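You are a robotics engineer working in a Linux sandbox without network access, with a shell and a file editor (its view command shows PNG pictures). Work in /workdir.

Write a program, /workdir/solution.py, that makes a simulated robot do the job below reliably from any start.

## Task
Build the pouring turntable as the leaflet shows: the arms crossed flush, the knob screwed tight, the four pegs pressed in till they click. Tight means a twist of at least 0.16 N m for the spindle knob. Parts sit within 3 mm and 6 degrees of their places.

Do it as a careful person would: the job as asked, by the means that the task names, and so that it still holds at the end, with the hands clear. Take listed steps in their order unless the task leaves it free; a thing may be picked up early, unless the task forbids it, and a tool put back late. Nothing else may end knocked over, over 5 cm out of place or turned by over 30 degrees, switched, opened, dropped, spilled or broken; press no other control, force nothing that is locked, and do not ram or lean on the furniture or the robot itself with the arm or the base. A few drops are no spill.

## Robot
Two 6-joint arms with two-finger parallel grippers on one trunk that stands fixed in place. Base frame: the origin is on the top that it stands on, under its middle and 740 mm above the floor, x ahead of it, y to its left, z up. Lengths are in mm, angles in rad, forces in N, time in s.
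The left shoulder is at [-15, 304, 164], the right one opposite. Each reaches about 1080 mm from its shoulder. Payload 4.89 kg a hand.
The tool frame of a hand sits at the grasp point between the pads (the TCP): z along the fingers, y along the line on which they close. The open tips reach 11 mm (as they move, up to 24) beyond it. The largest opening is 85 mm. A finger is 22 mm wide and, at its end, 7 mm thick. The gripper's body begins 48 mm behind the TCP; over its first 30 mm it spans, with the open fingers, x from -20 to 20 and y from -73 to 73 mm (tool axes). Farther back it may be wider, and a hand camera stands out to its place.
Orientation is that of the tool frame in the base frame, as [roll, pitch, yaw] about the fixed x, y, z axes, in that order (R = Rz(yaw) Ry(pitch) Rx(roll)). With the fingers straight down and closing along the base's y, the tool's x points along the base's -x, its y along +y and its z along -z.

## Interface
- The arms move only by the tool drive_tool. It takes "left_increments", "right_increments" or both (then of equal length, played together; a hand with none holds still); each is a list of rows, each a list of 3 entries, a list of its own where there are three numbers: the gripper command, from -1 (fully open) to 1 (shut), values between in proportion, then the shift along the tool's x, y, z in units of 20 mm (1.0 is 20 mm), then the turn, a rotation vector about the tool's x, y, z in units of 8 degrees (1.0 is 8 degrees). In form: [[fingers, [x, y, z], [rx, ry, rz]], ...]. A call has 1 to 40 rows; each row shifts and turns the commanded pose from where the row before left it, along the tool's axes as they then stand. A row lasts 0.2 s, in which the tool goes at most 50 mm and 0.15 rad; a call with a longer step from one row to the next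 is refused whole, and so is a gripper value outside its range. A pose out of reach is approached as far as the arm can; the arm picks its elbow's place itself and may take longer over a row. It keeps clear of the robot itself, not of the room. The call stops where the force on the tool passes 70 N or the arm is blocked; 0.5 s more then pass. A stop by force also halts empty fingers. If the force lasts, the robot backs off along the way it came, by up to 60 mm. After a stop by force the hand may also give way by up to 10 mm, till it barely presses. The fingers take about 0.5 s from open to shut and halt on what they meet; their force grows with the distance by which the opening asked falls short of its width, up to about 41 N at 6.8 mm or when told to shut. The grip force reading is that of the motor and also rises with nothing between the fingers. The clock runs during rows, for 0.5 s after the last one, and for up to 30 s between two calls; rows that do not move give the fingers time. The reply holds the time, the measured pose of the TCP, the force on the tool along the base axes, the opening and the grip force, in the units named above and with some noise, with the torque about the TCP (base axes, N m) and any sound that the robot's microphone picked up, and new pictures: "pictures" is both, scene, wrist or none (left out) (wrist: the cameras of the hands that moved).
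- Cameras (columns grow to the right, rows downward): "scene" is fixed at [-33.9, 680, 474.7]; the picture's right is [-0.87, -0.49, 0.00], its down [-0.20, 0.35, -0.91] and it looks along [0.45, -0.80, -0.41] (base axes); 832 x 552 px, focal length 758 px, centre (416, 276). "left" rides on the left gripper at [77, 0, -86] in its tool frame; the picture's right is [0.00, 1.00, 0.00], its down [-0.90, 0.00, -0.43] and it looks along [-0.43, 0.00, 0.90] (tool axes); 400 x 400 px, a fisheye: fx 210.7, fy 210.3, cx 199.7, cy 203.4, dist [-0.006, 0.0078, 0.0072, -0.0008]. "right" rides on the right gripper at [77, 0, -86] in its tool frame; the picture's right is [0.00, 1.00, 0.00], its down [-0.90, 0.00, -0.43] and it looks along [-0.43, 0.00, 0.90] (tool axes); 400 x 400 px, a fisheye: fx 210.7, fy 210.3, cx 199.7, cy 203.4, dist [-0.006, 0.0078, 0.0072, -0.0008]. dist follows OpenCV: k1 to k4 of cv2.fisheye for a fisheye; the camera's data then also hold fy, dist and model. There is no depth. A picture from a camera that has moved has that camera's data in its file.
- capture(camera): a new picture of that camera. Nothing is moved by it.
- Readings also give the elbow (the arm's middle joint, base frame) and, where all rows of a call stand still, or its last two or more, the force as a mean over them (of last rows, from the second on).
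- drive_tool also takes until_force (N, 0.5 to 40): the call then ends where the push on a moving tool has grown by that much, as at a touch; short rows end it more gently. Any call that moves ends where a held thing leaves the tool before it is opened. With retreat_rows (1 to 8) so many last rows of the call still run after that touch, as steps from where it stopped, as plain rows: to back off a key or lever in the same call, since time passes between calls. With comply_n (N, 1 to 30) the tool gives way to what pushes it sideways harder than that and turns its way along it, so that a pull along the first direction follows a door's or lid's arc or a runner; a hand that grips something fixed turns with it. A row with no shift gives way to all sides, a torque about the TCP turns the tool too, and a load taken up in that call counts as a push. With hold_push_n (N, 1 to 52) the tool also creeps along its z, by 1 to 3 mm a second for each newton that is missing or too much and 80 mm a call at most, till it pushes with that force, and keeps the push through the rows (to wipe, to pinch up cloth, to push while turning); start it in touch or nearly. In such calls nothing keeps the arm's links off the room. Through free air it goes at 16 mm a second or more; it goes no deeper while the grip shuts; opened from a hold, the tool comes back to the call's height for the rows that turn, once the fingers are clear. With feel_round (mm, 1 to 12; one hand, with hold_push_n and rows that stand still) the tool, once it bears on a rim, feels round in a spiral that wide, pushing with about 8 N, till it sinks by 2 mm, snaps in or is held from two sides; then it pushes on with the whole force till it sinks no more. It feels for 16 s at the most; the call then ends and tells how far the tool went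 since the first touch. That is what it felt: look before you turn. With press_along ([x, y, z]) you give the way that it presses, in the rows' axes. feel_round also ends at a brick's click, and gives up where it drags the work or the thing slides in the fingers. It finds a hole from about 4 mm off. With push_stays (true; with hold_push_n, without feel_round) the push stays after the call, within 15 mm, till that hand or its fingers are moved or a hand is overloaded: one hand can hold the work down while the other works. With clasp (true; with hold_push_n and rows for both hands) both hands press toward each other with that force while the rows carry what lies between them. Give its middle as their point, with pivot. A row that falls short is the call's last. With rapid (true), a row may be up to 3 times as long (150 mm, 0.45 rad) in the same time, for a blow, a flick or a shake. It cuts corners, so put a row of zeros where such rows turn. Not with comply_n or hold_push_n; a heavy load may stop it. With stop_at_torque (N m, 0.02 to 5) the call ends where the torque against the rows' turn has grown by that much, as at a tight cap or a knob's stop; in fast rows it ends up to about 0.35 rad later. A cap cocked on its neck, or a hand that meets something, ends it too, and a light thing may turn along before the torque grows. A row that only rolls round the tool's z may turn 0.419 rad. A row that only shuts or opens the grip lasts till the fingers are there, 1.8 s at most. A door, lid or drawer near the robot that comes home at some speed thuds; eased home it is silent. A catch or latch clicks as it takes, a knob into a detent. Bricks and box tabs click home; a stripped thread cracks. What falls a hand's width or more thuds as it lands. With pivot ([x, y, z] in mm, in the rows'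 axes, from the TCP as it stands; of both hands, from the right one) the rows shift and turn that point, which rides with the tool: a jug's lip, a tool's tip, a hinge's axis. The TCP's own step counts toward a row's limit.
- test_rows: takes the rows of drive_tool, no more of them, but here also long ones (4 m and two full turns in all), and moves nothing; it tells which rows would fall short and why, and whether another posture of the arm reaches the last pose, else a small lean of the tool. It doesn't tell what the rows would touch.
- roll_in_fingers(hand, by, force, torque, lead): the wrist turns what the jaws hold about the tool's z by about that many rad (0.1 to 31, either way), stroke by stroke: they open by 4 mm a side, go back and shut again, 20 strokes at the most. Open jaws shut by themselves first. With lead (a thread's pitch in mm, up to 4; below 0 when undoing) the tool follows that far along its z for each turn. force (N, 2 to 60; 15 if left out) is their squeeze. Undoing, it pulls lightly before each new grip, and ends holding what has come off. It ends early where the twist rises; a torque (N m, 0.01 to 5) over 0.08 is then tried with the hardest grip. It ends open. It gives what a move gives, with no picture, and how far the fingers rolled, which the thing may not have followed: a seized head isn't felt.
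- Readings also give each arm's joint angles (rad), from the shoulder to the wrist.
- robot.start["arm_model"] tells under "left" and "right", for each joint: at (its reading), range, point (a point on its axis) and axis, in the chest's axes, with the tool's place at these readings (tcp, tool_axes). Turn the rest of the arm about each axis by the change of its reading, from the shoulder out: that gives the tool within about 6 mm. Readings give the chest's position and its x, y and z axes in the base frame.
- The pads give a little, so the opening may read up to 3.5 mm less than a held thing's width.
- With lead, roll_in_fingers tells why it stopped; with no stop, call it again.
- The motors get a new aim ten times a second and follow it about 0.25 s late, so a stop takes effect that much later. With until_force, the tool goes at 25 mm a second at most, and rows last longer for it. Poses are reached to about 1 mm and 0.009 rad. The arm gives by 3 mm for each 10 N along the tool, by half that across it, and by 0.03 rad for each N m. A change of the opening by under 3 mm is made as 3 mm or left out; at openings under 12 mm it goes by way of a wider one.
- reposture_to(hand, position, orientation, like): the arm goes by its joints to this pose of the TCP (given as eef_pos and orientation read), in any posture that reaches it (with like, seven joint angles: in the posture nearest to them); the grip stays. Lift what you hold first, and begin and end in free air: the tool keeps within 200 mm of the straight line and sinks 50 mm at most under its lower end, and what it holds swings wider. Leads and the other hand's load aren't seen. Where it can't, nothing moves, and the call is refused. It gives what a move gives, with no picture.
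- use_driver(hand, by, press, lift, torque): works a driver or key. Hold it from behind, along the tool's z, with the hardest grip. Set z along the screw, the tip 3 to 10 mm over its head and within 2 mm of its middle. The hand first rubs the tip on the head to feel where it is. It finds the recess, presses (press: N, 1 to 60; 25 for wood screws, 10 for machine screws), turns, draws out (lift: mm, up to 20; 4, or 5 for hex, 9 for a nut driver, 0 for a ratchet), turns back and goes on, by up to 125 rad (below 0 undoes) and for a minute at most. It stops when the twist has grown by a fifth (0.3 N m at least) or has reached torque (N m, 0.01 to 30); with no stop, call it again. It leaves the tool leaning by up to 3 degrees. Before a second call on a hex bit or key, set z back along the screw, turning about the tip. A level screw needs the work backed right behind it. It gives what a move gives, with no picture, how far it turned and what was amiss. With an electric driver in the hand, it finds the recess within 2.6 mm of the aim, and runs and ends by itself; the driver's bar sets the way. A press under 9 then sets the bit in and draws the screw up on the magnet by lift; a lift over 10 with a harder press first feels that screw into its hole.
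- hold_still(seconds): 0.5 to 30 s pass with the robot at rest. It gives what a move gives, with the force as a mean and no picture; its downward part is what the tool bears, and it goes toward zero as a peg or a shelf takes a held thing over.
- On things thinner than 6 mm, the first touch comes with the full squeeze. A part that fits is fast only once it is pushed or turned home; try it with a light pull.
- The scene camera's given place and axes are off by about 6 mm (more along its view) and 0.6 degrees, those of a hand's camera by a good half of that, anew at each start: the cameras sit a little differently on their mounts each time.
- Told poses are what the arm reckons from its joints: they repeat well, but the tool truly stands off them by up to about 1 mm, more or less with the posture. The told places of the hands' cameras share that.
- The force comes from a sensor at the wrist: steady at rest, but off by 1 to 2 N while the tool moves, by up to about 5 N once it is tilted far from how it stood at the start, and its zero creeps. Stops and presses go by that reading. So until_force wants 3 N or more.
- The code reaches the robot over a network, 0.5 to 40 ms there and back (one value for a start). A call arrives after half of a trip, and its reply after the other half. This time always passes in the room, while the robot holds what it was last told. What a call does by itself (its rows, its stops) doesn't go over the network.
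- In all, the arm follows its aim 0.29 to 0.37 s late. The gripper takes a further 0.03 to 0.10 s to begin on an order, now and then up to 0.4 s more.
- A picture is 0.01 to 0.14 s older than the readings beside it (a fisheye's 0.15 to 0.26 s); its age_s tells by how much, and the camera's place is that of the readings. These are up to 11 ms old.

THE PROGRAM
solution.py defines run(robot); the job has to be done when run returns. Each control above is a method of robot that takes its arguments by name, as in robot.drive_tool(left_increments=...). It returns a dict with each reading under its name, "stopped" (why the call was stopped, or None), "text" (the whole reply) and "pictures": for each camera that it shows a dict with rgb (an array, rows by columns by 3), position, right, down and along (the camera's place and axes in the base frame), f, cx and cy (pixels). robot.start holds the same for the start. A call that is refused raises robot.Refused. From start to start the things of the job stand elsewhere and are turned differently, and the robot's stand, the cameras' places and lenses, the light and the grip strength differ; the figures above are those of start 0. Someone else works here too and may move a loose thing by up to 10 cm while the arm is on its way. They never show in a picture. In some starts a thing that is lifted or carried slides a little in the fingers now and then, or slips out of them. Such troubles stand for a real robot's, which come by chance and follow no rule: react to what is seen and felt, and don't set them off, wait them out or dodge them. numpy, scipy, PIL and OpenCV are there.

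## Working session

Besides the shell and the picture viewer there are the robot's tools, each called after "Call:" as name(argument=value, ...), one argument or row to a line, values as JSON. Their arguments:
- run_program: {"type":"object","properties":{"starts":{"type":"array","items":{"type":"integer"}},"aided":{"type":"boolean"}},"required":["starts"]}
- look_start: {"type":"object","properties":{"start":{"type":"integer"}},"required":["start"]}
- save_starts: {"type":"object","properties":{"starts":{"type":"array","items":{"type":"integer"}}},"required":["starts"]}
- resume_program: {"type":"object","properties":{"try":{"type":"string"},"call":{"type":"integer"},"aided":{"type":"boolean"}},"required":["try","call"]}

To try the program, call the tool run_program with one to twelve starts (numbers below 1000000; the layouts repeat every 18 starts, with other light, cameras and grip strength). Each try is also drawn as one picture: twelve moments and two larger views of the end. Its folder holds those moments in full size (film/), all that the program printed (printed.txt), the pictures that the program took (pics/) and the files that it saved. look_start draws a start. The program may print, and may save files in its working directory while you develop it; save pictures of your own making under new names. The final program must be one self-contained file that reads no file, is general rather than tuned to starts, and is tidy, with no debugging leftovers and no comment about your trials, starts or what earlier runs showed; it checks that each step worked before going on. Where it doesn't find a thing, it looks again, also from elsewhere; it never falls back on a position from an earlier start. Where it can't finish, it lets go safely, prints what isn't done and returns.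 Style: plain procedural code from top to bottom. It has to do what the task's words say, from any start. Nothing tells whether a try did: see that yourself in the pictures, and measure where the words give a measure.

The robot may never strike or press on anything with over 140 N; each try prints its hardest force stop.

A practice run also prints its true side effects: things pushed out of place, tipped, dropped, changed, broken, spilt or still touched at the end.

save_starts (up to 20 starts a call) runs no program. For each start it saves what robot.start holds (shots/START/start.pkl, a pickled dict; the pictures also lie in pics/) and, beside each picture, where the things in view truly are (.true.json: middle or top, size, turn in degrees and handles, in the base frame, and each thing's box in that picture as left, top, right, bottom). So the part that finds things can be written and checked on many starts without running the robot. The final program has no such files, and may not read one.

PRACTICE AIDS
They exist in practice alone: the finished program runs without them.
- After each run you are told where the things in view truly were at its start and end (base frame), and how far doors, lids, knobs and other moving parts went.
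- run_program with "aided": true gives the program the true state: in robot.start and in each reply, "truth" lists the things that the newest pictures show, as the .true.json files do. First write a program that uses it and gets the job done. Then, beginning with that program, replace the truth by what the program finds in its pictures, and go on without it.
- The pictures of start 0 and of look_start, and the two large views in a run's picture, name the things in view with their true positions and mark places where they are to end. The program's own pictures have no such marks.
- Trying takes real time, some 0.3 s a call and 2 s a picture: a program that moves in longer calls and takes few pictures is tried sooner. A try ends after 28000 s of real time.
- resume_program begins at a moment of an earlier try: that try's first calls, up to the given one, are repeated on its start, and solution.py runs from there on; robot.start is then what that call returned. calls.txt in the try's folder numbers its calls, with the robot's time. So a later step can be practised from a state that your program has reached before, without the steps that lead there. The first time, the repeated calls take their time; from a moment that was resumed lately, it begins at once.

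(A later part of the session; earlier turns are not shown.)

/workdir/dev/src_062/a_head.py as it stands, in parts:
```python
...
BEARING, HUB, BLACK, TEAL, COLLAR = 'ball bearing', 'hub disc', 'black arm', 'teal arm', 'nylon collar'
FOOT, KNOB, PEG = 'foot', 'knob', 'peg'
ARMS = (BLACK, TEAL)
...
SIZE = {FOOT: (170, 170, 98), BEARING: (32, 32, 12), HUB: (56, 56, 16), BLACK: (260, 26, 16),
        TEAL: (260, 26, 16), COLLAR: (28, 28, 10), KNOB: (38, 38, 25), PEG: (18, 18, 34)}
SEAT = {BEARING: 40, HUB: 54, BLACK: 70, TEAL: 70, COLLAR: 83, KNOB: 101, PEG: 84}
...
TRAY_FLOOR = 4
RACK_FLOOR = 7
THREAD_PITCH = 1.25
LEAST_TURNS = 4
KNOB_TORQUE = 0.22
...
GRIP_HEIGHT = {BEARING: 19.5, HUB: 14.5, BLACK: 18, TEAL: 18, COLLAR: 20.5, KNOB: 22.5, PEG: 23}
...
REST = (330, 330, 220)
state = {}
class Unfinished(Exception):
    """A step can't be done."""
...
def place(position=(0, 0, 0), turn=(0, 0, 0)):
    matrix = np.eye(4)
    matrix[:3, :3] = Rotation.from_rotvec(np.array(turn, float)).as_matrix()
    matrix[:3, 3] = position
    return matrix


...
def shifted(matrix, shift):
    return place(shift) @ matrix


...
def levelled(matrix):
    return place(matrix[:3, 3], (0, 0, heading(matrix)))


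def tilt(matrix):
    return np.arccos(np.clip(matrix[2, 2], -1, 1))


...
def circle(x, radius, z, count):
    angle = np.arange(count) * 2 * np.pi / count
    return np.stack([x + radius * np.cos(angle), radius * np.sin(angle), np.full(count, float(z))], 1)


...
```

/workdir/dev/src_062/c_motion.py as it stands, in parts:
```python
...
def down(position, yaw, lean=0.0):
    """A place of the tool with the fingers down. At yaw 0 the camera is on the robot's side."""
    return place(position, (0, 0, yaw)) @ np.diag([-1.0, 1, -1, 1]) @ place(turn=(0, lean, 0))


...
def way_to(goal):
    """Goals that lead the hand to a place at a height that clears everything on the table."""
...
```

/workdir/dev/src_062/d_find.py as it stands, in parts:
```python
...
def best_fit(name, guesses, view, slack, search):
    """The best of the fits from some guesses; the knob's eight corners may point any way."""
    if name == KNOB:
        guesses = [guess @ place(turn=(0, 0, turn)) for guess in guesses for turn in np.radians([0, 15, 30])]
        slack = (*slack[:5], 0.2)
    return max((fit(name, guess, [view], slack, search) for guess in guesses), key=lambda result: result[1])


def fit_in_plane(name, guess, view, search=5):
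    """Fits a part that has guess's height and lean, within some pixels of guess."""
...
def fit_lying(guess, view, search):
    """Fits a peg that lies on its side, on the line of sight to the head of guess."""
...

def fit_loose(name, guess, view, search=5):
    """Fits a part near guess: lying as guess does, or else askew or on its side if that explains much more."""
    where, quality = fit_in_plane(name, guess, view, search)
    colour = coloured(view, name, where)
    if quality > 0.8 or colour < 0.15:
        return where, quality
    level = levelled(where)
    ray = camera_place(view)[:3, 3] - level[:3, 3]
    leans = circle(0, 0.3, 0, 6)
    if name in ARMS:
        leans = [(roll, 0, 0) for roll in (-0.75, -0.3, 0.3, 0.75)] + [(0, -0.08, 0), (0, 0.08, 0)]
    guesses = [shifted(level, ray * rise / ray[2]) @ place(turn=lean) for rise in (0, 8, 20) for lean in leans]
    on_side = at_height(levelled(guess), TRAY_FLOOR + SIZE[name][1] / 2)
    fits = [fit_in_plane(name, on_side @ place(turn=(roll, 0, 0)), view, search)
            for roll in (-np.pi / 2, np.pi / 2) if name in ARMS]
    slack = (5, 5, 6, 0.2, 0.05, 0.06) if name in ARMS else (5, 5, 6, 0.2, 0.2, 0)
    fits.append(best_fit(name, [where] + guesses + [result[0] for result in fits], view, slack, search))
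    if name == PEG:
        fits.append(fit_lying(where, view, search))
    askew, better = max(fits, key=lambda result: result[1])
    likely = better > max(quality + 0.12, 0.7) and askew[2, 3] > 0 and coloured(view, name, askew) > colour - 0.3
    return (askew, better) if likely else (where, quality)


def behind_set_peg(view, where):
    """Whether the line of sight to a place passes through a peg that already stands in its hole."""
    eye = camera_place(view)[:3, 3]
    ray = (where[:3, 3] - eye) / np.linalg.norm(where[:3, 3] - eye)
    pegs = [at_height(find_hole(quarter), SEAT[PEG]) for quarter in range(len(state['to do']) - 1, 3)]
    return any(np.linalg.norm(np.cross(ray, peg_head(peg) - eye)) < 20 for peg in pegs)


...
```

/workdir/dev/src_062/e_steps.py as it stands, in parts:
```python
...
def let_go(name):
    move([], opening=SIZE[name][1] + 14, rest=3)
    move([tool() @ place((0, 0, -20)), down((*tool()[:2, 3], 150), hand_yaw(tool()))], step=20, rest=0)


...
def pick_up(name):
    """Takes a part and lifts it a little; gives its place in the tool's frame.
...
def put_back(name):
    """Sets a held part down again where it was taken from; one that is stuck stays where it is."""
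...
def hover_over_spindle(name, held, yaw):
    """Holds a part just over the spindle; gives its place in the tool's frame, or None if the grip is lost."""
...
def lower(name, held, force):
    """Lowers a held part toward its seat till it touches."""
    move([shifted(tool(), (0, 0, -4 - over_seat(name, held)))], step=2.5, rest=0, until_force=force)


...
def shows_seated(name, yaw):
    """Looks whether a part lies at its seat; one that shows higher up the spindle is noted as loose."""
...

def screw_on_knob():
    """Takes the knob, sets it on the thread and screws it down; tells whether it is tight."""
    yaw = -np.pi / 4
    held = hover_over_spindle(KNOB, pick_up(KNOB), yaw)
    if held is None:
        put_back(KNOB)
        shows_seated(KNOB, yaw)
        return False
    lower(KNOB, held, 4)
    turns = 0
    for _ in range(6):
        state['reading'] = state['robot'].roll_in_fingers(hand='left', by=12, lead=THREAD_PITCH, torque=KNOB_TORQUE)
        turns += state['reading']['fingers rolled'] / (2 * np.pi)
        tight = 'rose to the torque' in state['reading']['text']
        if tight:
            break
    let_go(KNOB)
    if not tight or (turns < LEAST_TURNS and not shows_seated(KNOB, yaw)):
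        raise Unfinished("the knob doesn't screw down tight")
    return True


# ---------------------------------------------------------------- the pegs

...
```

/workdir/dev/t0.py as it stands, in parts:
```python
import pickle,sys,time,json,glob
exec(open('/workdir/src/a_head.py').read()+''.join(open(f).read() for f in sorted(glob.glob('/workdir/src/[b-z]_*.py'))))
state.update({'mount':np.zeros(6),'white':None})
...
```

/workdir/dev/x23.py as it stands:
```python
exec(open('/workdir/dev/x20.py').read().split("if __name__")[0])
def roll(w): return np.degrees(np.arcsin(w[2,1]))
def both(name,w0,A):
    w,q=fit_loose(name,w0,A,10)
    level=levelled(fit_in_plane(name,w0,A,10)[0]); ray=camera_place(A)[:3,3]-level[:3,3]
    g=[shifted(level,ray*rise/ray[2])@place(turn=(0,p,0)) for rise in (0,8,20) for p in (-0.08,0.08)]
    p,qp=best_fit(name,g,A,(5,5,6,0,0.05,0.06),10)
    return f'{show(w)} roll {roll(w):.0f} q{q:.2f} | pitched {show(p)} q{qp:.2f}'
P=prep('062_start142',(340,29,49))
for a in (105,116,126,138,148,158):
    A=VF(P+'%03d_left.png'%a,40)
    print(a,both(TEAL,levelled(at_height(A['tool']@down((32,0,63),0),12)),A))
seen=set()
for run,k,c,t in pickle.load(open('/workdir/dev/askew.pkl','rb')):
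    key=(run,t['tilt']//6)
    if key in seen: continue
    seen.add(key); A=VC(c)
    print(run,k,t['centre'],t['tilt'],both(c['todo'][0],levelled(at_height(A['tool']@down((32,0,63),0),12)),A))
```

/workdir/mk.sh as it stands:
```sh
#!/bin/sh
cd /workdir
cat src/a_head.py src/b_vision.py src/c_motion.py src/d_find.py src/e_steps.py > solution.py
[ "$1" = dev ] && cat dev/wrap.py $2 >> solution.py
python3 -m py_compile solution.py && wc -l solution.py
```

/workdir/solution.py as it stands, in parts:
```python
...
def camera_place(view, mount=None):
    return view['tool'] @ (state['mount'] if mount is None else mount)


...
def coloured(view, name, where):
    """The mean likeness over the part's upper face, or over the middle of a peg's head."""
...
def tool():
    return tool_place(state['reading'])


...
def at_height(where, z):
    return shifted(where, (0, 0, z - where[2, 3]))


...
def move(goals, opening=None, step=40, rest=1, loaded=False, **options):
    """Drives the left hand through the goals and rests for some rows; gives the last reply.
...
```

```bash
cd /workdir && for f in $(ls -t runs/*/log.txt | head -40); do grep -B1 -A0 "roll_" $f | cut -c1-230 | head -8; done | grep -v '^--' | head -70
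```

```text
    #133 drive [7, 4] t296 [352.0, 88.7, 131.1] y-44.9 F[-0.6, -0.7, 0.5] gap37.2 stopped in row 4 
    #134 roll_ ['left', 12, 1.25, 0.22] t348 [351.4, 88.8, 129.7] y-11.9 F[0.5, -0.4, 0.2] gap54.8 fingers rolled: 12.008 strokes: 6
    #135 roll_ ['left', 12, 1.25, 0.22] t393 [351.5, 88.8, 127.6] y-159.2 F[0.3, -0.6, 0.4] gap54.8 fingers rolled: 12.008 strokes: 5
    #136 roll_ ['left', 12, 1.25, 0.22] t446 [351.4, 89.2, 126.5] y-126.6 F[0.2, -0.4, 0.1] gap54.8 fingers rolled: 12.008 strokes: 5
    #137 roll_ ['left', 12, 1.25, 0.22] t471 [350.6, 89.6, 127.2] y-41.4 F[0.5, -0.3, 0.2] gap54.4 fingers rolled: 1.396 strokes: 3 stopped: the twist at the wrist rose to the torque asked for
    #113 drive [7, 4] t245 [230.8, 65.6, 131.4] y-45.0 F[1.0, 0.4, 1.1] gap37.5 stopped in row 4 
    #114 roll_ ['left', 12, 1.25, 0.22] t288 [230.5, 65.9, 129.2] y167.6 F[0.5, -0.5, 0.4] gap54.8 fingers rolled: 12.008 strokes: 5
    #115 roll_ ['left', 12, 1.25, 0.22] t338 [229.3, 66.5, 126.6] y-159.9 F[0.6, 0.6, 0.2] gap54.8 fingers rolled: 12.008 strokes: 5
    #116 roll_ ['left', 12, 1.25, 0.22] t391 [229.9, 66.6, 124.5] y-127.8 F[0.2, 0.9, 0.1] gap54.8 fingers rolled: 12.008 strokes: 5
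    #117 roll_ ['left', 12, 1.25, 0.22] t415 [229.6, 67.0, 125.0] y-41.5 F[0.9, -0.1, 0.3] gap54.8 fingers rolled: 1.396 strokes: 3 stopped: the twist at the wrist rose to the torque asked for
    #110 drive [7, 4] t276 [323.9, 39.7, 131.1] y-45.1 F[-0.9, -0.6, 0.7] gap37.2 stopped in row 4 
    #111 roll_ ['left', 12, 1.25, 0.22] t330 [324.0, 39.5, 129.6] y-11.6 F[-0.5, -0.8, -0.1] gap54.9 fingers rolled: 12.008 strokes: 6
    #112 roll_ ['left', 12, 1.25, 0.22] t373 [323.5, 40.1, 128.4] y-158.8 F[-0.3, -0.4, 0.0] gap54.3 fingers rolled: 12.008 strokes: 5
    #113 roll_ ['left', 12, 1.25, 0.22] t425 [323.3, 40.8, 126.6] y-125.7 F[-0.5, -0.4, 0.0] gap54.3 fingers rolled: 12.008 strokes: 5
    #114 roll_ ['left', 12, 1.25, 0.22] t450 [322.8, 40.2, 127.3] y-53.2 F[-0.5, -0.2, -0.5] gap54.3 fingers rolled: 1.466 strokes: 3 stopped: the twist at the wrist rose to the torque asked for
    #108 drive [6, 4] t227 [333.8, 0.7, 131.7] y-44.9 F[0.7, -0.2, 0.7] gap37.2 stopped in row 3 
    #109 roll_ ['left', 12, 1.25, 0.22] t271 [333.9, 1.1, 131.1] y167.7 F[0.2, -0.1, 0.4] gap55.6 fingers rolled: 12.008 strokes: 5
    #110 roll_ ['left', 12, 1.25, 0.22] t325 [333.3, 1.5, 128.5] y-159.3 F[0.6, -0.2, 0.0] gap54.4 fingers rolled: 12.008 strokes: 5
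    #111 roll_ ['left', 12, 1.25, 0.22] t377 [333.0, 1.8, 126.5] y-126.4 F[0.6, -0.6, 0.3] gap54.4 fingers rolled: 12.008 strokes: 5
    #112 roll_ ['left', 12, 1.25, 0.22] t404 [332.5, 1.5, 126.4] y-130.5 F[0.5, -0.2, 0.3] gap54.4 fingers rolled: 3.456 strokes: 3 stopped: the twist at the wrist rose to the torque asked for
    #107 drive [6, 4] t216 [284.2, -20.4, 131.5] y-44.9 F[0.2, -0.1, 1.0] gap37.1 stopped in row 3 
    #108 roll_ ['left', 12, 1.25, 0.22] t258 [284.3, -21.0, 129.6] y167.0 F[0.4, 0.2, 0.0] gap55.1 fingers rolled: 12.008 strokes: 5
    #109 roll_ ['left', 12, 1.25, 0.22] t309 [284.7, -20.6, 128.2] y-160.2 F[0.0, 0.6, 0.2] gap54.7 fingers rolled: 12.008 strokes: 5
    #110 roll_ ['left', 12, 1.25, 0.22] t359 [284.3, -20.0, 127.4] y-128.0 F[0.4, 0.7, 0.0] gap54.7 fingers rolled: 12.008 strokes: 5
    #111 roll_ ['left', 12, 1.25, 0.22] t383 [284.0, -20.3, 127.6] y-42.0 F[0.3, 0.8, -0.3] gap54.4 fingers rolled: 1.431 strokes: 3 stopped: the twist at the wrist rose to the torque asked for
    #90 drive [7, 4] t385 [284.0, -20.3, 131.7] y-44.6 F[-0.1, 0.2, 0.9] gap37.1 stopped in row 4 
    #91 roll_ ['left', 12, 1.25, 0.22] t428 [284.2, -20.4, 129.4] y167.9 F[0.2, 0.0, 0.5] gap55.1 fingers rolled: 12.008 strokes: 5
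    #92 roll_ ['left', 12, 1.25, 0.22] t477 [284.0, -20.5, 127.8] y-159.6 F[0.0, 0.9, 0.0] gap54.7 fingers rolled: 12.008 strokes: 5
    #93 roll_ ['left', 12, 1.25, 0.22] t528 [284.8, -20.3, 126.5] y-127.1 F[0.0, 0.4, -0.2] gap54.7 fingers rolled: 12.008 strokes: 5
    #94 roll_ ['left', 12, 1.25, 0.22] t551 [284.6, -20.1, 126.7] y-41.2 F[-0.1, 0.4, -0.1] gap54.7 fingers rolled: 1.431 strokes: 3 stopped: the twist at the wrist rose to the torque asked for
    #129 drive [7, 4] t290 [339.7, 30.1, 131.8] y-45.3 F[0.2, 0.4, 0.0] gap37.1 stopped in row 4 
    #130 roll_ ['left', 12, 1.25, 0.22] t344 [339.7, 29.7, 129.0] y-12.4 F[0.1, 0.7, -0.5] gap54.7 fingers rolled: 12.008 strokes: 6
    #131 roll_ ['left', 12, 1.25, 0.22] t388 [339.7, 31.1, 127.9] y-159.6 F[0.1, 0.8, -0.2] gap54.7 fingers rolled: 12.008 strokes: 5
    #132 roll_ ['left', 12, 1.25, 0.22] t441 [339.6, 30.7, 126.7] y-126.8 F[0.2, 0.7, 0.1] gap54.4 fingers rolled: 12.008 strokes: 5
    #133 roll_ ['left', 12, 1.25, 0.22] t465 [338.9, 30.1, 127.3] y-41.4 F[-0.2, 0.6, 0.0] gap54.4 fingers rolled: 1.414 strokes: 3 stopped: the twist at the wrist rose to the torque asked for
    #109 drive [7, 4] t231 [340.2, 29.4, 131.9] y-45.1 F[-0.3, 0.0, 0.9] gap37.1 stopped in row 4 
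    #110 roll_ ['left', 12, 1.25, 0.22] t283 [340.0, 30.0, 129.7] y-12.0 F[-0.3, -0.2, 0.9] gap54.7 fingers rolled: 12.008 strokes: 6
    #111 roll_ ['left', 12, 1.25, 0.22] t328 [340.6, 29.3, 128.4] y-159.2 F[0.0, 0.8, -0.2] gap54.7 fingers rolled: 12.008 strokes: 5
    #112 roll_ ['left', 12, 1.25, 0.22] t380 [339.5, 29.6, 127.2] y-126.3 F[-0.4, 0.4, 0.1] gap54.4 fingers rolled: 12.008 strokes: 5
    #113 roll_ ['left', 12, 1.25, 0.22] t404 [340.1, 29.9, 127.6] y-40.0 F[-0.5, 0.2, -0.2] gap54.4 fingers rolled: 1.414 strokes: 3 stopped: the twist at the wrist rose to the torque asked for
    #145 drive [7, 4] t309 [229.7, 65.5, 131.9] y-45.0 F[-2.9, 0.2, 1.6] gap37.1 stopped in row 3 
    #146 roll_ ['left', 12, 1.25, 0.22] t351 [229.6, 65.6, 129.6] y167.9 F[0.6, 0.5, 0.4] gap54.8 fingers rolled: 12.008 strokes: 5
    #147 roll_ ['left', 12, 1.25, 0.22] t403 [229.2, 65.5, 127.7] y-159.6 F[0.7, 0.8, 0.2] gap54.8 fingers rolled: 12.008 strokes: 5
    #148 roll_ ['left', 12, 1.25, 0.22] t455 [229.6, 66.4, 126.1] y-126.9 F[0.7, 0.7, 0.5] gap54.5 fingers rolled: 12.008 strokes: 5
    #149 roll_ ['left', 12, 1.25, 0.22] t479 [229.8, 66.1, 126.5] y-39.3 F[0.3, 1.1, 0.4] gap54.5 fingers rolled: 1.414 strokes: 3 stopped: the twist at the wrist rose to the torque asked for
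    #132 drive [7, 4] t290 [242.3, 58.0, 131.9] y-45.2 F[0.5, 0.9, -0.4] gap37.6 stopped in row 4 
    #133 roll_ ['left', 12, 1.25, 0.22] t333 [241.8, 58.2, 129.7] y167.7 F[0.3, 0.0, 0.1] gap54.7 fingers rolled: 12.008 strokes: 5
    #134 roll_ ['left', 12, 1.25, 0.22] t386 [241.9, 57.9, 128.2] y-159.7 F[0.3, 0.3, -0.3] gap54.7 fingers rolled: 12.008 strokes: 5
    #135 roll_ ['left', 12, 1.25, 0.22] t438 [241.1, 57.8, 126.0] y-127.2 F[-0.3, -0.3, 0.3] gap54.7 fingers rolled: 12.008 strokes: 5
    #136 roll_ ['left', 12, 1.25, 0.22] t463 [242.1, 58.0, 126.8] y-41.3 F[0.8, 0.3, -0.2] gap54.4 fingers rolled: 1.379 strokes: 3 stopped: the twist at the wrist rose to the torque asked for
    #103 drive [7, 4] t212 [315.8, -12.3, 131.5] y-44.9 F[-0.3, 0.4, 1.1] gap37.2 stopped in row 4 
    #104 roll_ ['left', 12, 1.25, 0.22] t254 [315.8, -12.5, 128.7] y168.0 F[-0.1, 0.8, 0.6] gap54.9 fingers rolled: 12.008 strokes: 5
    #105 roll_ ['left', 12, 1.25, 0.22] t308 [315.2, -12.3, 127.4] y-159.1 F[-0.1, 0.2, 0.1] gap54.9 fingers rolled: 12.008 strokes: 5
    #106 roll_ ['left', 12, 1.25, 0.22] t360 [314.7, -12.4, 125.4] y-126.6 F[0.0, 0.4, 0.5] gap54.9 fingers rolled: 12.008 strokes: 5
    #107 roll_ ['left', 12, 1.25, 0.22] t383 [315.2, -11.8, 125.8] y-37.5 F[0.0, 0.3, 0.3] gap54.3 fingers rolled: 1.379 strokes: 3 stopped: the twist at the wrist rose to the torque asked for
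    #96 drive [7, 4] t198 [238.8, 11.7, 131.8] y-45.0 F[-0.1, 0.4, 0.0] gap37.1 stopped in row 4 
    #97 roll_ ['left', 12, 1.25, 0.22] t241 [239.1, 12.3, 130.3] y167.2 F[0.2, 0.6, -0.4] gap54.7 fingers rolled: 12.008 strokes: 5
    #98 roll_ ['left', 12, 1.25, 0.22] t292 [238.3, 12.3, 128.9] y-159.9 F[0.0, 0.3, -0.1] gap54.4 fingers rolled: 12.008 strokes: 5
    #99 roll_ ['left', 12, 1.25, 0.22] t342 [238.3, 12.5, 127.7] y-127.1 F[-0.5, 0.3, -0.8] gap54.4 fingers rolled: 12.008 strokes: 5
    #100 roll_ ['left', 12, 1.25, 0.22] t366 [238.4, 12.7, 128.6] y-39.4 F[-0.3, 0.2, -0.5] gap54.1 fingers rolled: 1.431 strokes: 3 stopped: the twist at the wrist rose to the torque asked for
    #106 drive [7, 4] t220 [323.8, 39.1, 131.0] y-44.9 F[0.5, 0.3, 0.2] gap37.1 stopped in row 4 
    #107 roll_ ['left', 12, 1.25, 0.22] t271 [323.6, 39.6, 128.7] y-12.4 F[0.3, 0.1, -0.2] gap54.7 fingers rolled: 12.008 strokes: 6
    #108 roll_ ['left', 12, 1.25, 0.22] t315 [323.5, 39.9, 127.6] y-160.0 F[0.2, 0.1, -0.5] gap54.7 fingers rolled: 12.008 strokes: 5
    #109 roll_ ['left', 12, 1.25, 0.22] t367 [323.2, 39.4, 126.2] y-127.9 F[0.4, 0.3, -0.3] gap54.4 fingers rolled: 12.008 strokes: 5
    #110 roll_ ['left', 12, 1.25, 0.22] t390 [323.6, 39.8, 126.6] y-45.2 F[0.0, -0.1, -0.5] gap54.4 fingers rolled: 1.431 strokes: 3 stopped: the twist at the wrist rose to the torque asked for
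    #100 drive [7, 4] t200 [271.8, 5.1, 132.3] y-44.9 F[-0.9, 0.1, 0.2] gap37.2 stopped in row 3 
    #101 roll_ ['left', 12, 1.25, 0.22] t244 [271.6, 4.9, 129.7] y167.4 F[0.0, -0.3, 0.6] gap54.9 fingers rolled: 12.008 strokes: 5
    #102 roll_ ['left', 12, 1.25, 0.22] t296 [271.8, 5.0, 128.2] y-159.6 F[-0.2, -1.0, 0.3] gap54.9 fingers rolled: 12.008 strokes: 5
    #103 roll_ ['left', 12, 1.25, 0.22] t349 [272.3, 4.6, 127.7] y-126.9 F[-0.1, -0.9, 0.0] gap54.3 fingers rolled: 12.008 strokes: 5
    #104 roll_ ['left', 12, 1.25, 0.22] t372 [271.9, 5.7, 127.6] y-40.8 F[0.0, -0.4, 0.1] gap54.3 fingers rolled: 1.414 strokes: 3 stopped: the twist at the wrist rose to the torque asked for
```

```bash
cd /workdir && python3 - <<'EOF'
import re
p='src/e_steps.py'; s=open(p).read()
old=s[s.index("def screw_on_knob():"):s.index("# ---------------------------------------------------------------- the pegs")]
new='''def over_knob(turns):
    """How far the hand stands over its proper grip on the knob, once that has made some turns on its thread."""
    return tool()[2, 3] - GRIP_HEIGHT[KNOB] - max(THREAD_START - turns * THREAD_PITCH, SEAT[KNOB])


def screw_down():
    """Turns the knob till it is tight; gives the turns made, or None if it doesn't get tight.

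    A knob that has slid in the fingers is only caught on its thread, and then taken lower.
    """
    turns = 0
    for _ in range(8):
        by = 1 if over_knob(turns) > 3 else 12
        state['reading'] = state['robot'].roll_in_fingers(hand='left', by=by, lead=THREAD_PITCH, torque=KNOB_TORQUE)
        turns += state['reading']['fingers rolled'] / (2 * np.pi)
        if 'rose to the torque' in state['reading']['text']:
            return turns
        move([], opening=SIZE[KNOB][1] + 16, rest=3)
        move([shifted(tool(), (0, 0, -over_knob(turns)))], step=2.5, until_force=6)
    return None


def screw_on_knob():
    """Takes the knob, sets it on the thread and screws it down; tells whether it is tight."""
    yaw = -np.pi / 4
    held = hover_over_spindle(KNOB, pick_up(KNOB), yaw)
    if held is None:
        put_back(KNOB)
        shows_seated(KNOB, yaw)
        return False
    lower(KNOB, held, 4)
    turns = screw_down()
    let_go(KNOB)
    if turns is None or (turns < LEAST_TURNS and not shows_seated(KNOB, yaw)):
        raise Unfinished("the knob doesn't screw down tight")
    return True


'''
s=s.replace(old,new); open(p,'w').write(s)
p='src/a_head.py'; s=open(p).read()
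s=s.replace("THREAD_PITCH = 1.25\n","THREAD_START = 109.5\nTHREAD_PITCH = 1.25\n"); open(p,'w').write(s)
p='src/d_find.py'; s=open(p).read()
old=s[s.index("def fit_loose("):s.index("def behind_set_peg")]
new='''def fit_loose(name, guess, view, search=5):
    """Fits a part near guess: lying as guess does, or else askew or on its side if that explains much more."""
    where, quality = fit_in_plane(name, guess, view, search)
    colour = coloured(view, name, where)
    if quality > 0.8 or colour < 0.15:
        return where, quality
    level = levelled(where)
    ray = camera_place(view)[:3, 3] - level[:3, 3]
    raised = [shifted(level, ray * rise / ray[2]) for rise in (0, 8, 20)]
    leans = [(roll, 0, 0) for roll in (-0.75, -0.3, 0.3, 0.75)] if name in ARMS else circle(0, 0.3, 0, 6)
    guesses = [there @ place(turn=lean) for there in raised for lean in leans]
    pitched = [there @ place(turn=(0, pitch, 0)) for there in raised for pitch in (-0.08, 0.08) if name in ARMS]
    on_side = at_height(levelled(guess), TRAY_FLOOR + SIZE[name][1] / 2)
    fits = [fit_in_plane(name, on_side @ place(turn=(roll, 0, 0)), view, search)
            for roll in (-np.pi / 2, np.pi / 2) if name in ARMS]
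    slack = (5, 5, 6, 0.2, 0.05, 0.06) if name in ARMS else (5, 5, 6, 0.2, 0.2, 0)
    fits.append(best_fit(name, [where] + guesses + pitched + [result[0] for result in fits], view, slack, search))
    if name == PEG:
        fits.append(fit_lying(where, view, search))
    askew, better = max(fits, key=lambda result: result[1])
    if better <= max(quality + 0.12, 0.7) or askew[2, 3] <= 0 or coloured(view, name, askew) <= colour - 0.3:
        return where, quality
    if pitched and tilt(askew) < 0.3:
        unrolled, explained = best_fit(name, pitched, view, (5, 5, 6, 0, 0.05, 0.06), search)
        if explained > better - 0.05:
            return unrolled, explained
    return askew, better


'''
s=s.replace(old,new); open(p,'w').write(s)
EOF
./mk.sh && awk 'length>120' solution.py; cat dev/t0.py; cat dev/x20.py; time python3 dev/x23.py
```

```text
1291 solution.py
import pickle,sys,time,json,glob
exec(open('/workdir/src/a_head.py').read()+''.join(open(f).read() for f in sorted(glob.glob('/workdir/src/[b-z]_*.py'))))
state.update({'mount':np.zeros(6),'white':None})
np.set_printoptions(suppress=True,precision=2,linewidth=220)
NAMES={'spindle foot':FOOT,'spindle knob':KNOB,'canvas peg':PEG}
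def V(l,gap=85): return make_view({'pictures':{'left':l['pic']},'left_eef_pos':l['p'],'left_orientation':l['o'],'left_finger_gap':gap})
def VF(f,gap):
    c=json.load(open(f[:-4]+'.json')); c['rgb']=cv2.imread(f)[:,:,::-1].copy()
    A=Rotation.from_matrix(np.array([c['right'],c['down'],c['along']]).T).as_matrix(); M=np.array([[0,1,0],[-0.9026,0,-0.4305],[-0.4305,0,0.9026]]).T
    R=A@M.T; p=np.array(c['position'])-R@np.array([77,0,-86.])
    return make_view({'pictures':{'left':c},'left_eef_pos':p,'left_orientation':Rotation.from_matrix(R).as_euler('xyz'),'left_finger_gap':gap})
def draw(view,items,sc=3,crop=None,text=''):
    im=cv2.resize(np.asarray(view['lens']['rgb'])[:,:,::-1],None,fx=sc,fy=sc,interpolation=cv2.INTER_CUBIC)
    for n,w in items:
        m=match_edges(view,n,w,1.25); e=edge_errors(view,w,m); px=project(view,apply(w,m[0]))
        for u,ok in zip(px,m[3]&(abs(e)<0.8)): cv2.circle(im,tuple(np.round((u+0.5)*sc-0.5).astype(int).tolist()),1,(0,255,0) if ok else (255,0,255),-1)
    if crop is not None:
        x,y,h=[int(v) for v in crop]; x=min(max(x,h),400-h); y=min(max(y,h),400-h); im=im[(y-h)*sc:(y+h)*sc,(x-h)*sc:(x+h)*sc].copy()
    cv2.putText(im,text,(4,14),0,0.45,(0,255,255)); return im
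def sheet(f,ims,cols):
    ims=list(ims)
    while len(ims)%cols: ims.append(ims[0]*0)
    cv2.imwrite(f,np.vstack([np.hstack(ims[i:i+cols]) for i in range(0,len(ims),cols)]))
def load(run):
    C=pickle.load(open(f'/workdir/runs/{run}/calls.pkl','rb')); return {c['call']:c for c in C}
def VC(c):
    state['white']=c['white']; state['to do']=c['todo']; state['mount']=c['mount']
    if np.shape(c['mount'])==(6,): state['mount']=told_mount({**c,'pictures':{'left':c['pic']}})@place(c['mount'][:3],c['mount'][3:])
    p=dict(c['pic']); p['rgb']=cv2.imdecode(c['png'],1)
    return make_view({**c,'pictures':{'left':p}})
def TR(c,name): return [t for t in c.get('truth',[]) if NAMES.get(t['name'],t['name'])==name]
exec(open('/workdir/dev/t0.py').read())
import os
def prep(run,foot):
    P=f'/workdir/runs/{run}/pics/'
    fs=sorted(glob.glob(P+'*_left.png')); state['white']=None; state['to do']=[TEAL,COLLAR,KNOB]
    vs=[VF(f,85) for f in fs[1:11]]
    v0=vs[0]
    class R: start={'pictures':{'left':v0['lens']},'left_eef_pos':v0['tool'][:3,3],'left_orientation':Rotation.from_matrix(v0['tool'][:3,:3]).as_euler('xyz')}
    state['robot']=R; state['mount']=told_mount(R.start)
    e,state['mount'],state['foot']=min((fit_mount(vs[1:],place(foot),d) for d in (-6,-3,0,3,6)),key=lambda r:r[0]); print(e,state['mount'][:3,3])
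    return P
def show(w): return f'{w[:3,3].round(1)} h{np.degrees(heading(w)):.1f} t{np.degrees(tilt(w)):.1f}'
if __name__=='__main__':
  for run,foot,start,trip in (('060_start124',(340,30,49),place((328,273,12),(0,0,0.035)),((90,94,95),(106,109,110),(117,121,122))),('060_start130',(230,65,49),place((328,281,12),(0,0,0.21)),((91,95,96),(133,136,137),(144,148,149)))):
    P=prep(run,foot)
    for a,b,c in trip:
        A,B,C=VF(P+'%03d_left.png'%a,40),VF(P+'%03d_left.png'%b,40),VF(P+'%03d_left.png'%c,25.5)
        w,q=fit_loose(TEAL,start,A,10); print(a,show(w),round(q,2))
        w,q=fit_loose(TEAL,w,B,3); print(b,show(w),round(q,2))
        r=fit(TEAL,w,[A,B],(3,3,3,0,0,0),0)[0]; print('  raised',show(r))
        f=max([fit_in_plane(TEAL,w,C,s) for s in (4,1)],key=lambda r:r[1]); h=in_tool(TEAL,C,f[0]); print(c,show(f[0]),round(f[1],2),h[:3,3],righting_turn(TEAL,C,h))
0.1464747863808259 [ 77.97  -1.5  -89.84]
105 [360.  272.8  15.3] h2.0 t2.1 roll 0 q0.98 | pitched [360.  272.8  15.3] h2.0 t2.1 q0.98
116 [359.9 273.7  15.3] h1.7 t2.1 roll 0 q0.98 | pitched [359.9 273.7  15.3] h1.7 t2.1 q0.98
126 [359.9 272.5  15.2] h2.0 t2.1 roll 0 q0.97 | pitched [359.9 272.5  15.2] h2.0 t2.1 q0.97
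138 [361.1 273.4  15.3] h-0.7 t2.1 roll 0 q0.96 | pitched [361.1 273.4  15.3] h-0.7 t2.1 q0.96
148 [361.1 273.8  15.3] h-0.3 t2.0 roll -0 q0.97 | pitched [361.1 273.8  15.3] h-0.3 t2.0 q0.97
158 [360.8 274.5  15.5] h-0.3 t2.1 roll 0 q0.96 | pitched [360.8 274.5  15.5] h-0.3 t2.1 q0.96
032_start45 76 [272.0, 178.0, 26.0] 14 [282.2 170.1  12. ] h-3.9 t0.0 roll 0 q0.23 | pitched [269.1 179.1  31. ] h-4.6 t3.0 q0.34
032_start45 162 [258.0, 101.0, 14.0] 147 [256.9 100.5  12.9] h4.4 t32.3 roll -32 q0.87 | pitched [253.1 100.7  26.4] h4.4 t1.4 q0.68
032_start45 243 [263.0, 102.0, 15.0] 136 [262.1 107.4  20.3] h-12.8 t88.6 roll -88 q0.73 | pitched [368.9  78.3  27.7] h-12.3 t3.0 q0.54
032_start45 366 [289.0, 102.0, 14.0] 39 [289.  101.7  14.2] h8.3 t39.2 roll -39 q1.00 | pitched [280.2 101.   26.4] h8.3 t0.6 q0.60
032_start45 393 [289.0, 101.0, 15.0] 42 [288.9 100.6  14.5] h7.7 t43.0 roll -43 q0.99 | pitched [284.9 100.4  24.7] h7.7 t0.3 q0.61
032_start48 126 [330.0, 277.0, 16.0] 2 [330.6 277.1  16.1] h-12.1 t0.8 roll -0 q0.80 | pitched [330.6 277.1  16.1] h-12.1 t0.8 q0.80
032_start51 39 [311.0, 183.0, 15.0] 19 [310.7 183.   14.3] h-0.9 t18.5 roll 18 q0.88 | pitched [304.2 183.8  32.1] h-0.3 t4.8 q0.56
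032_start51 110 [322.0, 311.0, 14.0] 33 [321.1 311.2  12.9] h2.0 t33.1 roll 33 q0.97 | pitched [317.6 311.3  25.9] h2.0 t1.0 q0.54
036_start51 3 [311.0, 183.0, 15.0] 19 [310.6 182.8  14.5] h-1.0 t17.8 roll 18 q0.91 | pitched [308.1 182.5  21.8] h-1.2 t3.7 q0.52
037_start45 3 [258.0, 101.0, 14.0] 147 [257.1 100.5  13.1] h4.4 t32.8 roll -33 q0.87 | pitched [252.6 100.7  25.3] h4.3 t0.4 q0.66
040_start49 147 [315.0, 159.0, 20.0] 7 [314.9 159.2  19.8] h-51.6 t7.0 roll 5 q0.86 | pitched [314.4 158.7  19.7] h-51.5 t4.7 q0.80
041_start58 4 [262.0, 161.0, 15.0] 43 [261.5 161.6  14.1] h6.1 t44.5 roll -44 q0.93 | pitched [259.3 161.5  25.6] h6.1 t1.6 q0.55
042_start58 3 [262.0, 161.0, 15.0] 43 [261.5 161.5  14.1] h6.1 t45.2 roll -45 q0.92 | pitched [259.7 161.3  24.6] h6.1 t1.2 q0.58
042_start58 21 [262.0, 162.0, 14.0] 39 [146.2 151.9  12. ] h5.7 t0.0 roll 0 q0.44 | pitched [155.9 151.3  32. ] h6.1 t4.0 q0.51
046_start58 73 [373.0, 256.0, 16.0] 2 [372.  256.1  15.6] h12.2 t1.9 roll -0 q0.91 | pitched [372.  256.1  15.6] h12.2 t1.9 q0.91
049_start101 3 [356.0, 334.0, 16.0] 178 [478.  301.6  12. ] h-15.0 t0.0 roll 0 q0.32 | pitched [465.9 305.9  20.5] h-14.4 t1.6 q0.42
real	1m18.458s
user	1m29.532s
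sys	0m3.020s
```

```bash
cd /workdir && cat > dev/_r.py <<'EOF'

def _run(robot):
    order=[BEARING,HUB,BLACK,TEAL,COLLAR,KNOB,PEG]
    state.update({'robot':robot,'reading':robot.start,'opening':0,'white':None,'cross':-np.pi/4,
      'to do':[KNOB],'loose':{n:[] for n in order},'last seen':{},'mount':np.eye(4),'foot':place((340,29,49))})
    state['aim']=tool()
    print('turns',screw_down())
    let_go(KNOB)
    move(way_to(down(REST, 0)))
EOF
./mk.sh dev dev/_r.py
```

```text
1370 solution.py
```

Call:
resume_program(
  try="062_start142",
  call=179,
)

```text
start 142: the program ran to its end; ended at 567 s after 16 calls; force stops 0; side effects: none; picture: runs/065_start142/film.png
truly, at the start (base frame, mm): spindle foot middle [340.0, 29.0, 49.0], turned -37.0 degrees; ball bearing middle [234.0, -230.0, 10.0], turned 97.0 degrees; hub disc middle [251.0, -329.0, 12.0], turned 97.0 degrees; nylon collar middle [309.0, -221.0, 9.0], turned 97.0 degrees; black arm middle [326.0, 343.0, 12.0], turned -178.0 degrees; teal arm middle [328.0, 273.0, 12.0], turned -178.0 degrees; spindle knob middle [330.0, -319.0, 17.0], turned 97.0 degrees; canvas peg middle [381.0, -193.0, 24.0], turned 97.0 degrees; canvas peg middle [387.0, -242.0, 24.0], turned 97.0 degrees; canvas peg middle [393.0, -292.0, 24.0], turned 97.0 degrees; canvas peg middle [398.0, -342.0, 24.0], turned 97.0 degrees; turntable leaflet middle [593.0, 22.0, 133.0], turned -90.0 degrees; turntable parts tray middle [315.0, -276.0, 9.0], turned -83.0 degrees; turntable arms tray middle [327.0, 308.0, 6.0], turned -88.0 degrees
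truly, at the end (base frame, mm): spindle foot middle [339.0, 30.0, 49.0], turned -37.0 degrees; ball bearing middle [339.0, 30.0, 40.0], turned 103.0 degrees; hub disc middle [339.0, 31.0, 54.0], turned 127.0 degrees; nylon collar middle [339.0, 30.0, 83.0], turned 97.0 degrees; black arm middle [339.0, 30.0, 70.0], turned 135.0 degrees; teal arm middle [340.0, 30.0, 70.0], turned -135.0 degrees; spindle knob middle [339.0, 30.0, 101.0], turned 95.0 degrees; canvas peg middle [381.0, -193.0, 24.0], turned 97.0 degrees; canvas peg middle [387.0, -242.0, 24.0], turned 97.0 degrees; canvas peg middle [393.0, -292.0, 24.0], turned 97.0 degrees; canvas peg middle [398.0, -342.0, 24.0], turned 97.0 degrees; turntable arms tray middle [327.0, 308.0, 6.0], turned -88.0 degrees; turntable leaflet middle [593.0, 22.0, 133.0], turned -90.0 degrees
turns 6.119507561883375
left ['knob'] clock 567.2 calls 16 pics 0
```

```bash
cd /workdir && cut -c1-220 runs/065_start142/log.txt
```

```text
#1 roll_ ['left', 1, 1.25, 0.22] t378 [339.8, 29.0, 140.1] y-102.5 F[0.1, -0.2, 0.2] gap53.8 fingers rolled: 0.995 strokes: 1
#2 drive [3] t379 [339.8, 29.0, 140.1] y-102.5 F[0.1, -0.5, 0.2] gap53.8
#3 drive [5, 6] t381 [340.2, 29.6, 131.4] y-102.5 F[-0.4, -0.3, 0.0] gap53.8
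#4 roll_ ['left', 12, 1.25, 0.22] t433 [339.4, 29.5, 129.9] y-69.2 F[-0.5, -0.5, -0.1] gap55.0 fingers rolled: 12.008 strokes: 6
#5 drive [3] t434 [339.4, 29.5, 129.9] y-69.2 F[-0.6, -0.4, -0.1] gap55.0
#6 drive [2, 6] t435 [339.4, 29.5, 129.9] y-69.2 F[-0.5, -0.4, -0.1] gap55.0
#7 roll_ ['left', 12, 1.25, 0.22] t490 [338.5, 30.2, 128.1] y-36.9 F[-0.3, 0.0, 0.5] gap55.0 fingers rolled: 12.008 strokes: 6
#8 drive [3] t491 [338.5, 30.2, 128.1] y-36.9 F[-0.4, -0.1, 0.6] gap55.0
#9 drive [2, 6] t492 [338.7, 30.1, 127.3] y-36.9 F[-0.4, 0.2, 0.2] gap55.0
#10 roll_ ['left', 12, 1.25, 0.22] t535 [339.0, 30.2, 127.4] y175.9 F[-0.7, -0.3, -0.2] gap55.0 fingers rolled: 12.008 strokes: 5
#11 drive [3] t536 [339.0, 30.2, 127.5] y175.9 F[-0.6, -0.2, -0.2] gap55.0
#12 drive [3, 6] t538 [339.1, 30.2, 124.6] y175.9 F[-0.3, 0.1, 0.3] gap55.0
#13 roll_ ['left', 12, 1.25, 0.22] t561 [339.0, 30.4, 125.1] y-103.8 F[-0.1, -0.4, 0.4] gap55.4 fingers rolled: 1.431 strokes: 3 stopped: the twist at the wrist rose to the torque asked for
#14 drive [3] t562 [339.0, 30.4, 125.1] y-103.8 F[-0.2, -0.6, 0.2] gap51.9
#15 drive [2] t564 [338.9, 30.2, 150.2] y-103.8 F[-0.4, 0.1, 0.1] gap51.9
#16 drive [15] t567 [329.8, 330.3, 219.6] y-0.1 F[-0.5, -0.3, 0.3] gap51.9
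mount [0. 0. 0.]
```

Call:
resume_program(
  try="062_start142",
  call=180,
)

```text
start 142: the program ran to its end; ended at 572 s after 16 calls; force stops 0; side effects: none; picture: runs/066_start142/film.png
truly, at the start (base frame, mm): spindle foot middle [340.0, 29.0, 49.0], turned -37.0 degrees; ball bearing middle [234.0, -230.0, 10.0], turned 97.0 degrees; hub disc middle [251.0, -329.0, 12.0], turned 97.0 degrees; nylon collar middle [309.0, -221.0, 9.0], turned 97.0 degrees; black arm middle [326.0, 343.0, 12.0], turned -178.0 degrees; teal arm middle [328.0, 273.0, 12.0], turned -178.0 degrees; spindle knob middle [330.0, -319.0, 17.0], turned 97.0 degrees; canvas peg middle [381.0, -193.0, 24.0], turned 97.0 degrees; canvas peg middle [387.0, -242.0, 24.0], turned 97.0 degrees; canvas peg middle [393.0, -292.0, 24.0], turned 97.0 degrees; canvas peg middle [398.0, -342.0, 24.0], turned 97.0 degrees; turntable leaflet middle [593.0, 22.0, 133.0], turned -90.0 degrees; turntable parts tray middle [315.0, -276.0, 9.0], turned -83.0 degrees; turntable arms tray middle [327.0, 308.0, 6.0], turned -88.0 degrees
truly, at the end (base frame, mm): spindle foot middle [339.0, 30.0, 49.0], turned -37.0 degrees; ball bearing middle [339.0, 30.0, 40.0], turned 103.0 degrees; hub disc middle [339.0, 30.0, 54.0], turned 127.0 degrees; nylon collar middle [339.0, 30.0, 83.0], turned 97.0 degrees; black arm middle [340.0, 30.0, 70.0], turned 135.0 degrees; teal arm middle [340.0, 30.0, 70.0], turned -135.0 degrees; spindle knob middle [339.0, 30.0, 101.0], turned 6.0 degrees; canvas peg middle [381.0, -193.0, 24.0], turned 97.0 degrees; canvas peg middle [387.0, -242.0, 24.0], turned 97.0 degrees; canvas peg middle [393.0, -292.0, 24.0], turned 97.0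 degrees; canvas peg middle [398.0, -342.0, 24.0], turned 97.0 degrees; turntable arms tray middle [327.0, 308.0, 6.0], turned -88.0 degrees; turntable leaflet middle [593.0, 22.0, 133.0], turned -90.0 degrees
turns 5.902897684335306
left ['knob'] clock 572.1 calls 16 pics 0
```

```bash
cd /workdir && ./mk.sh && awk 'length>120' solution.py; python3 -m pyflakes solution.py 2>/dev/null; cp solution.py dev/solution_067.py; rm -rf dev/src_067; cp -r src dev/src_067; grep -c "practice wrapper" solution.py
```

```text
1291 solution.py
0
```

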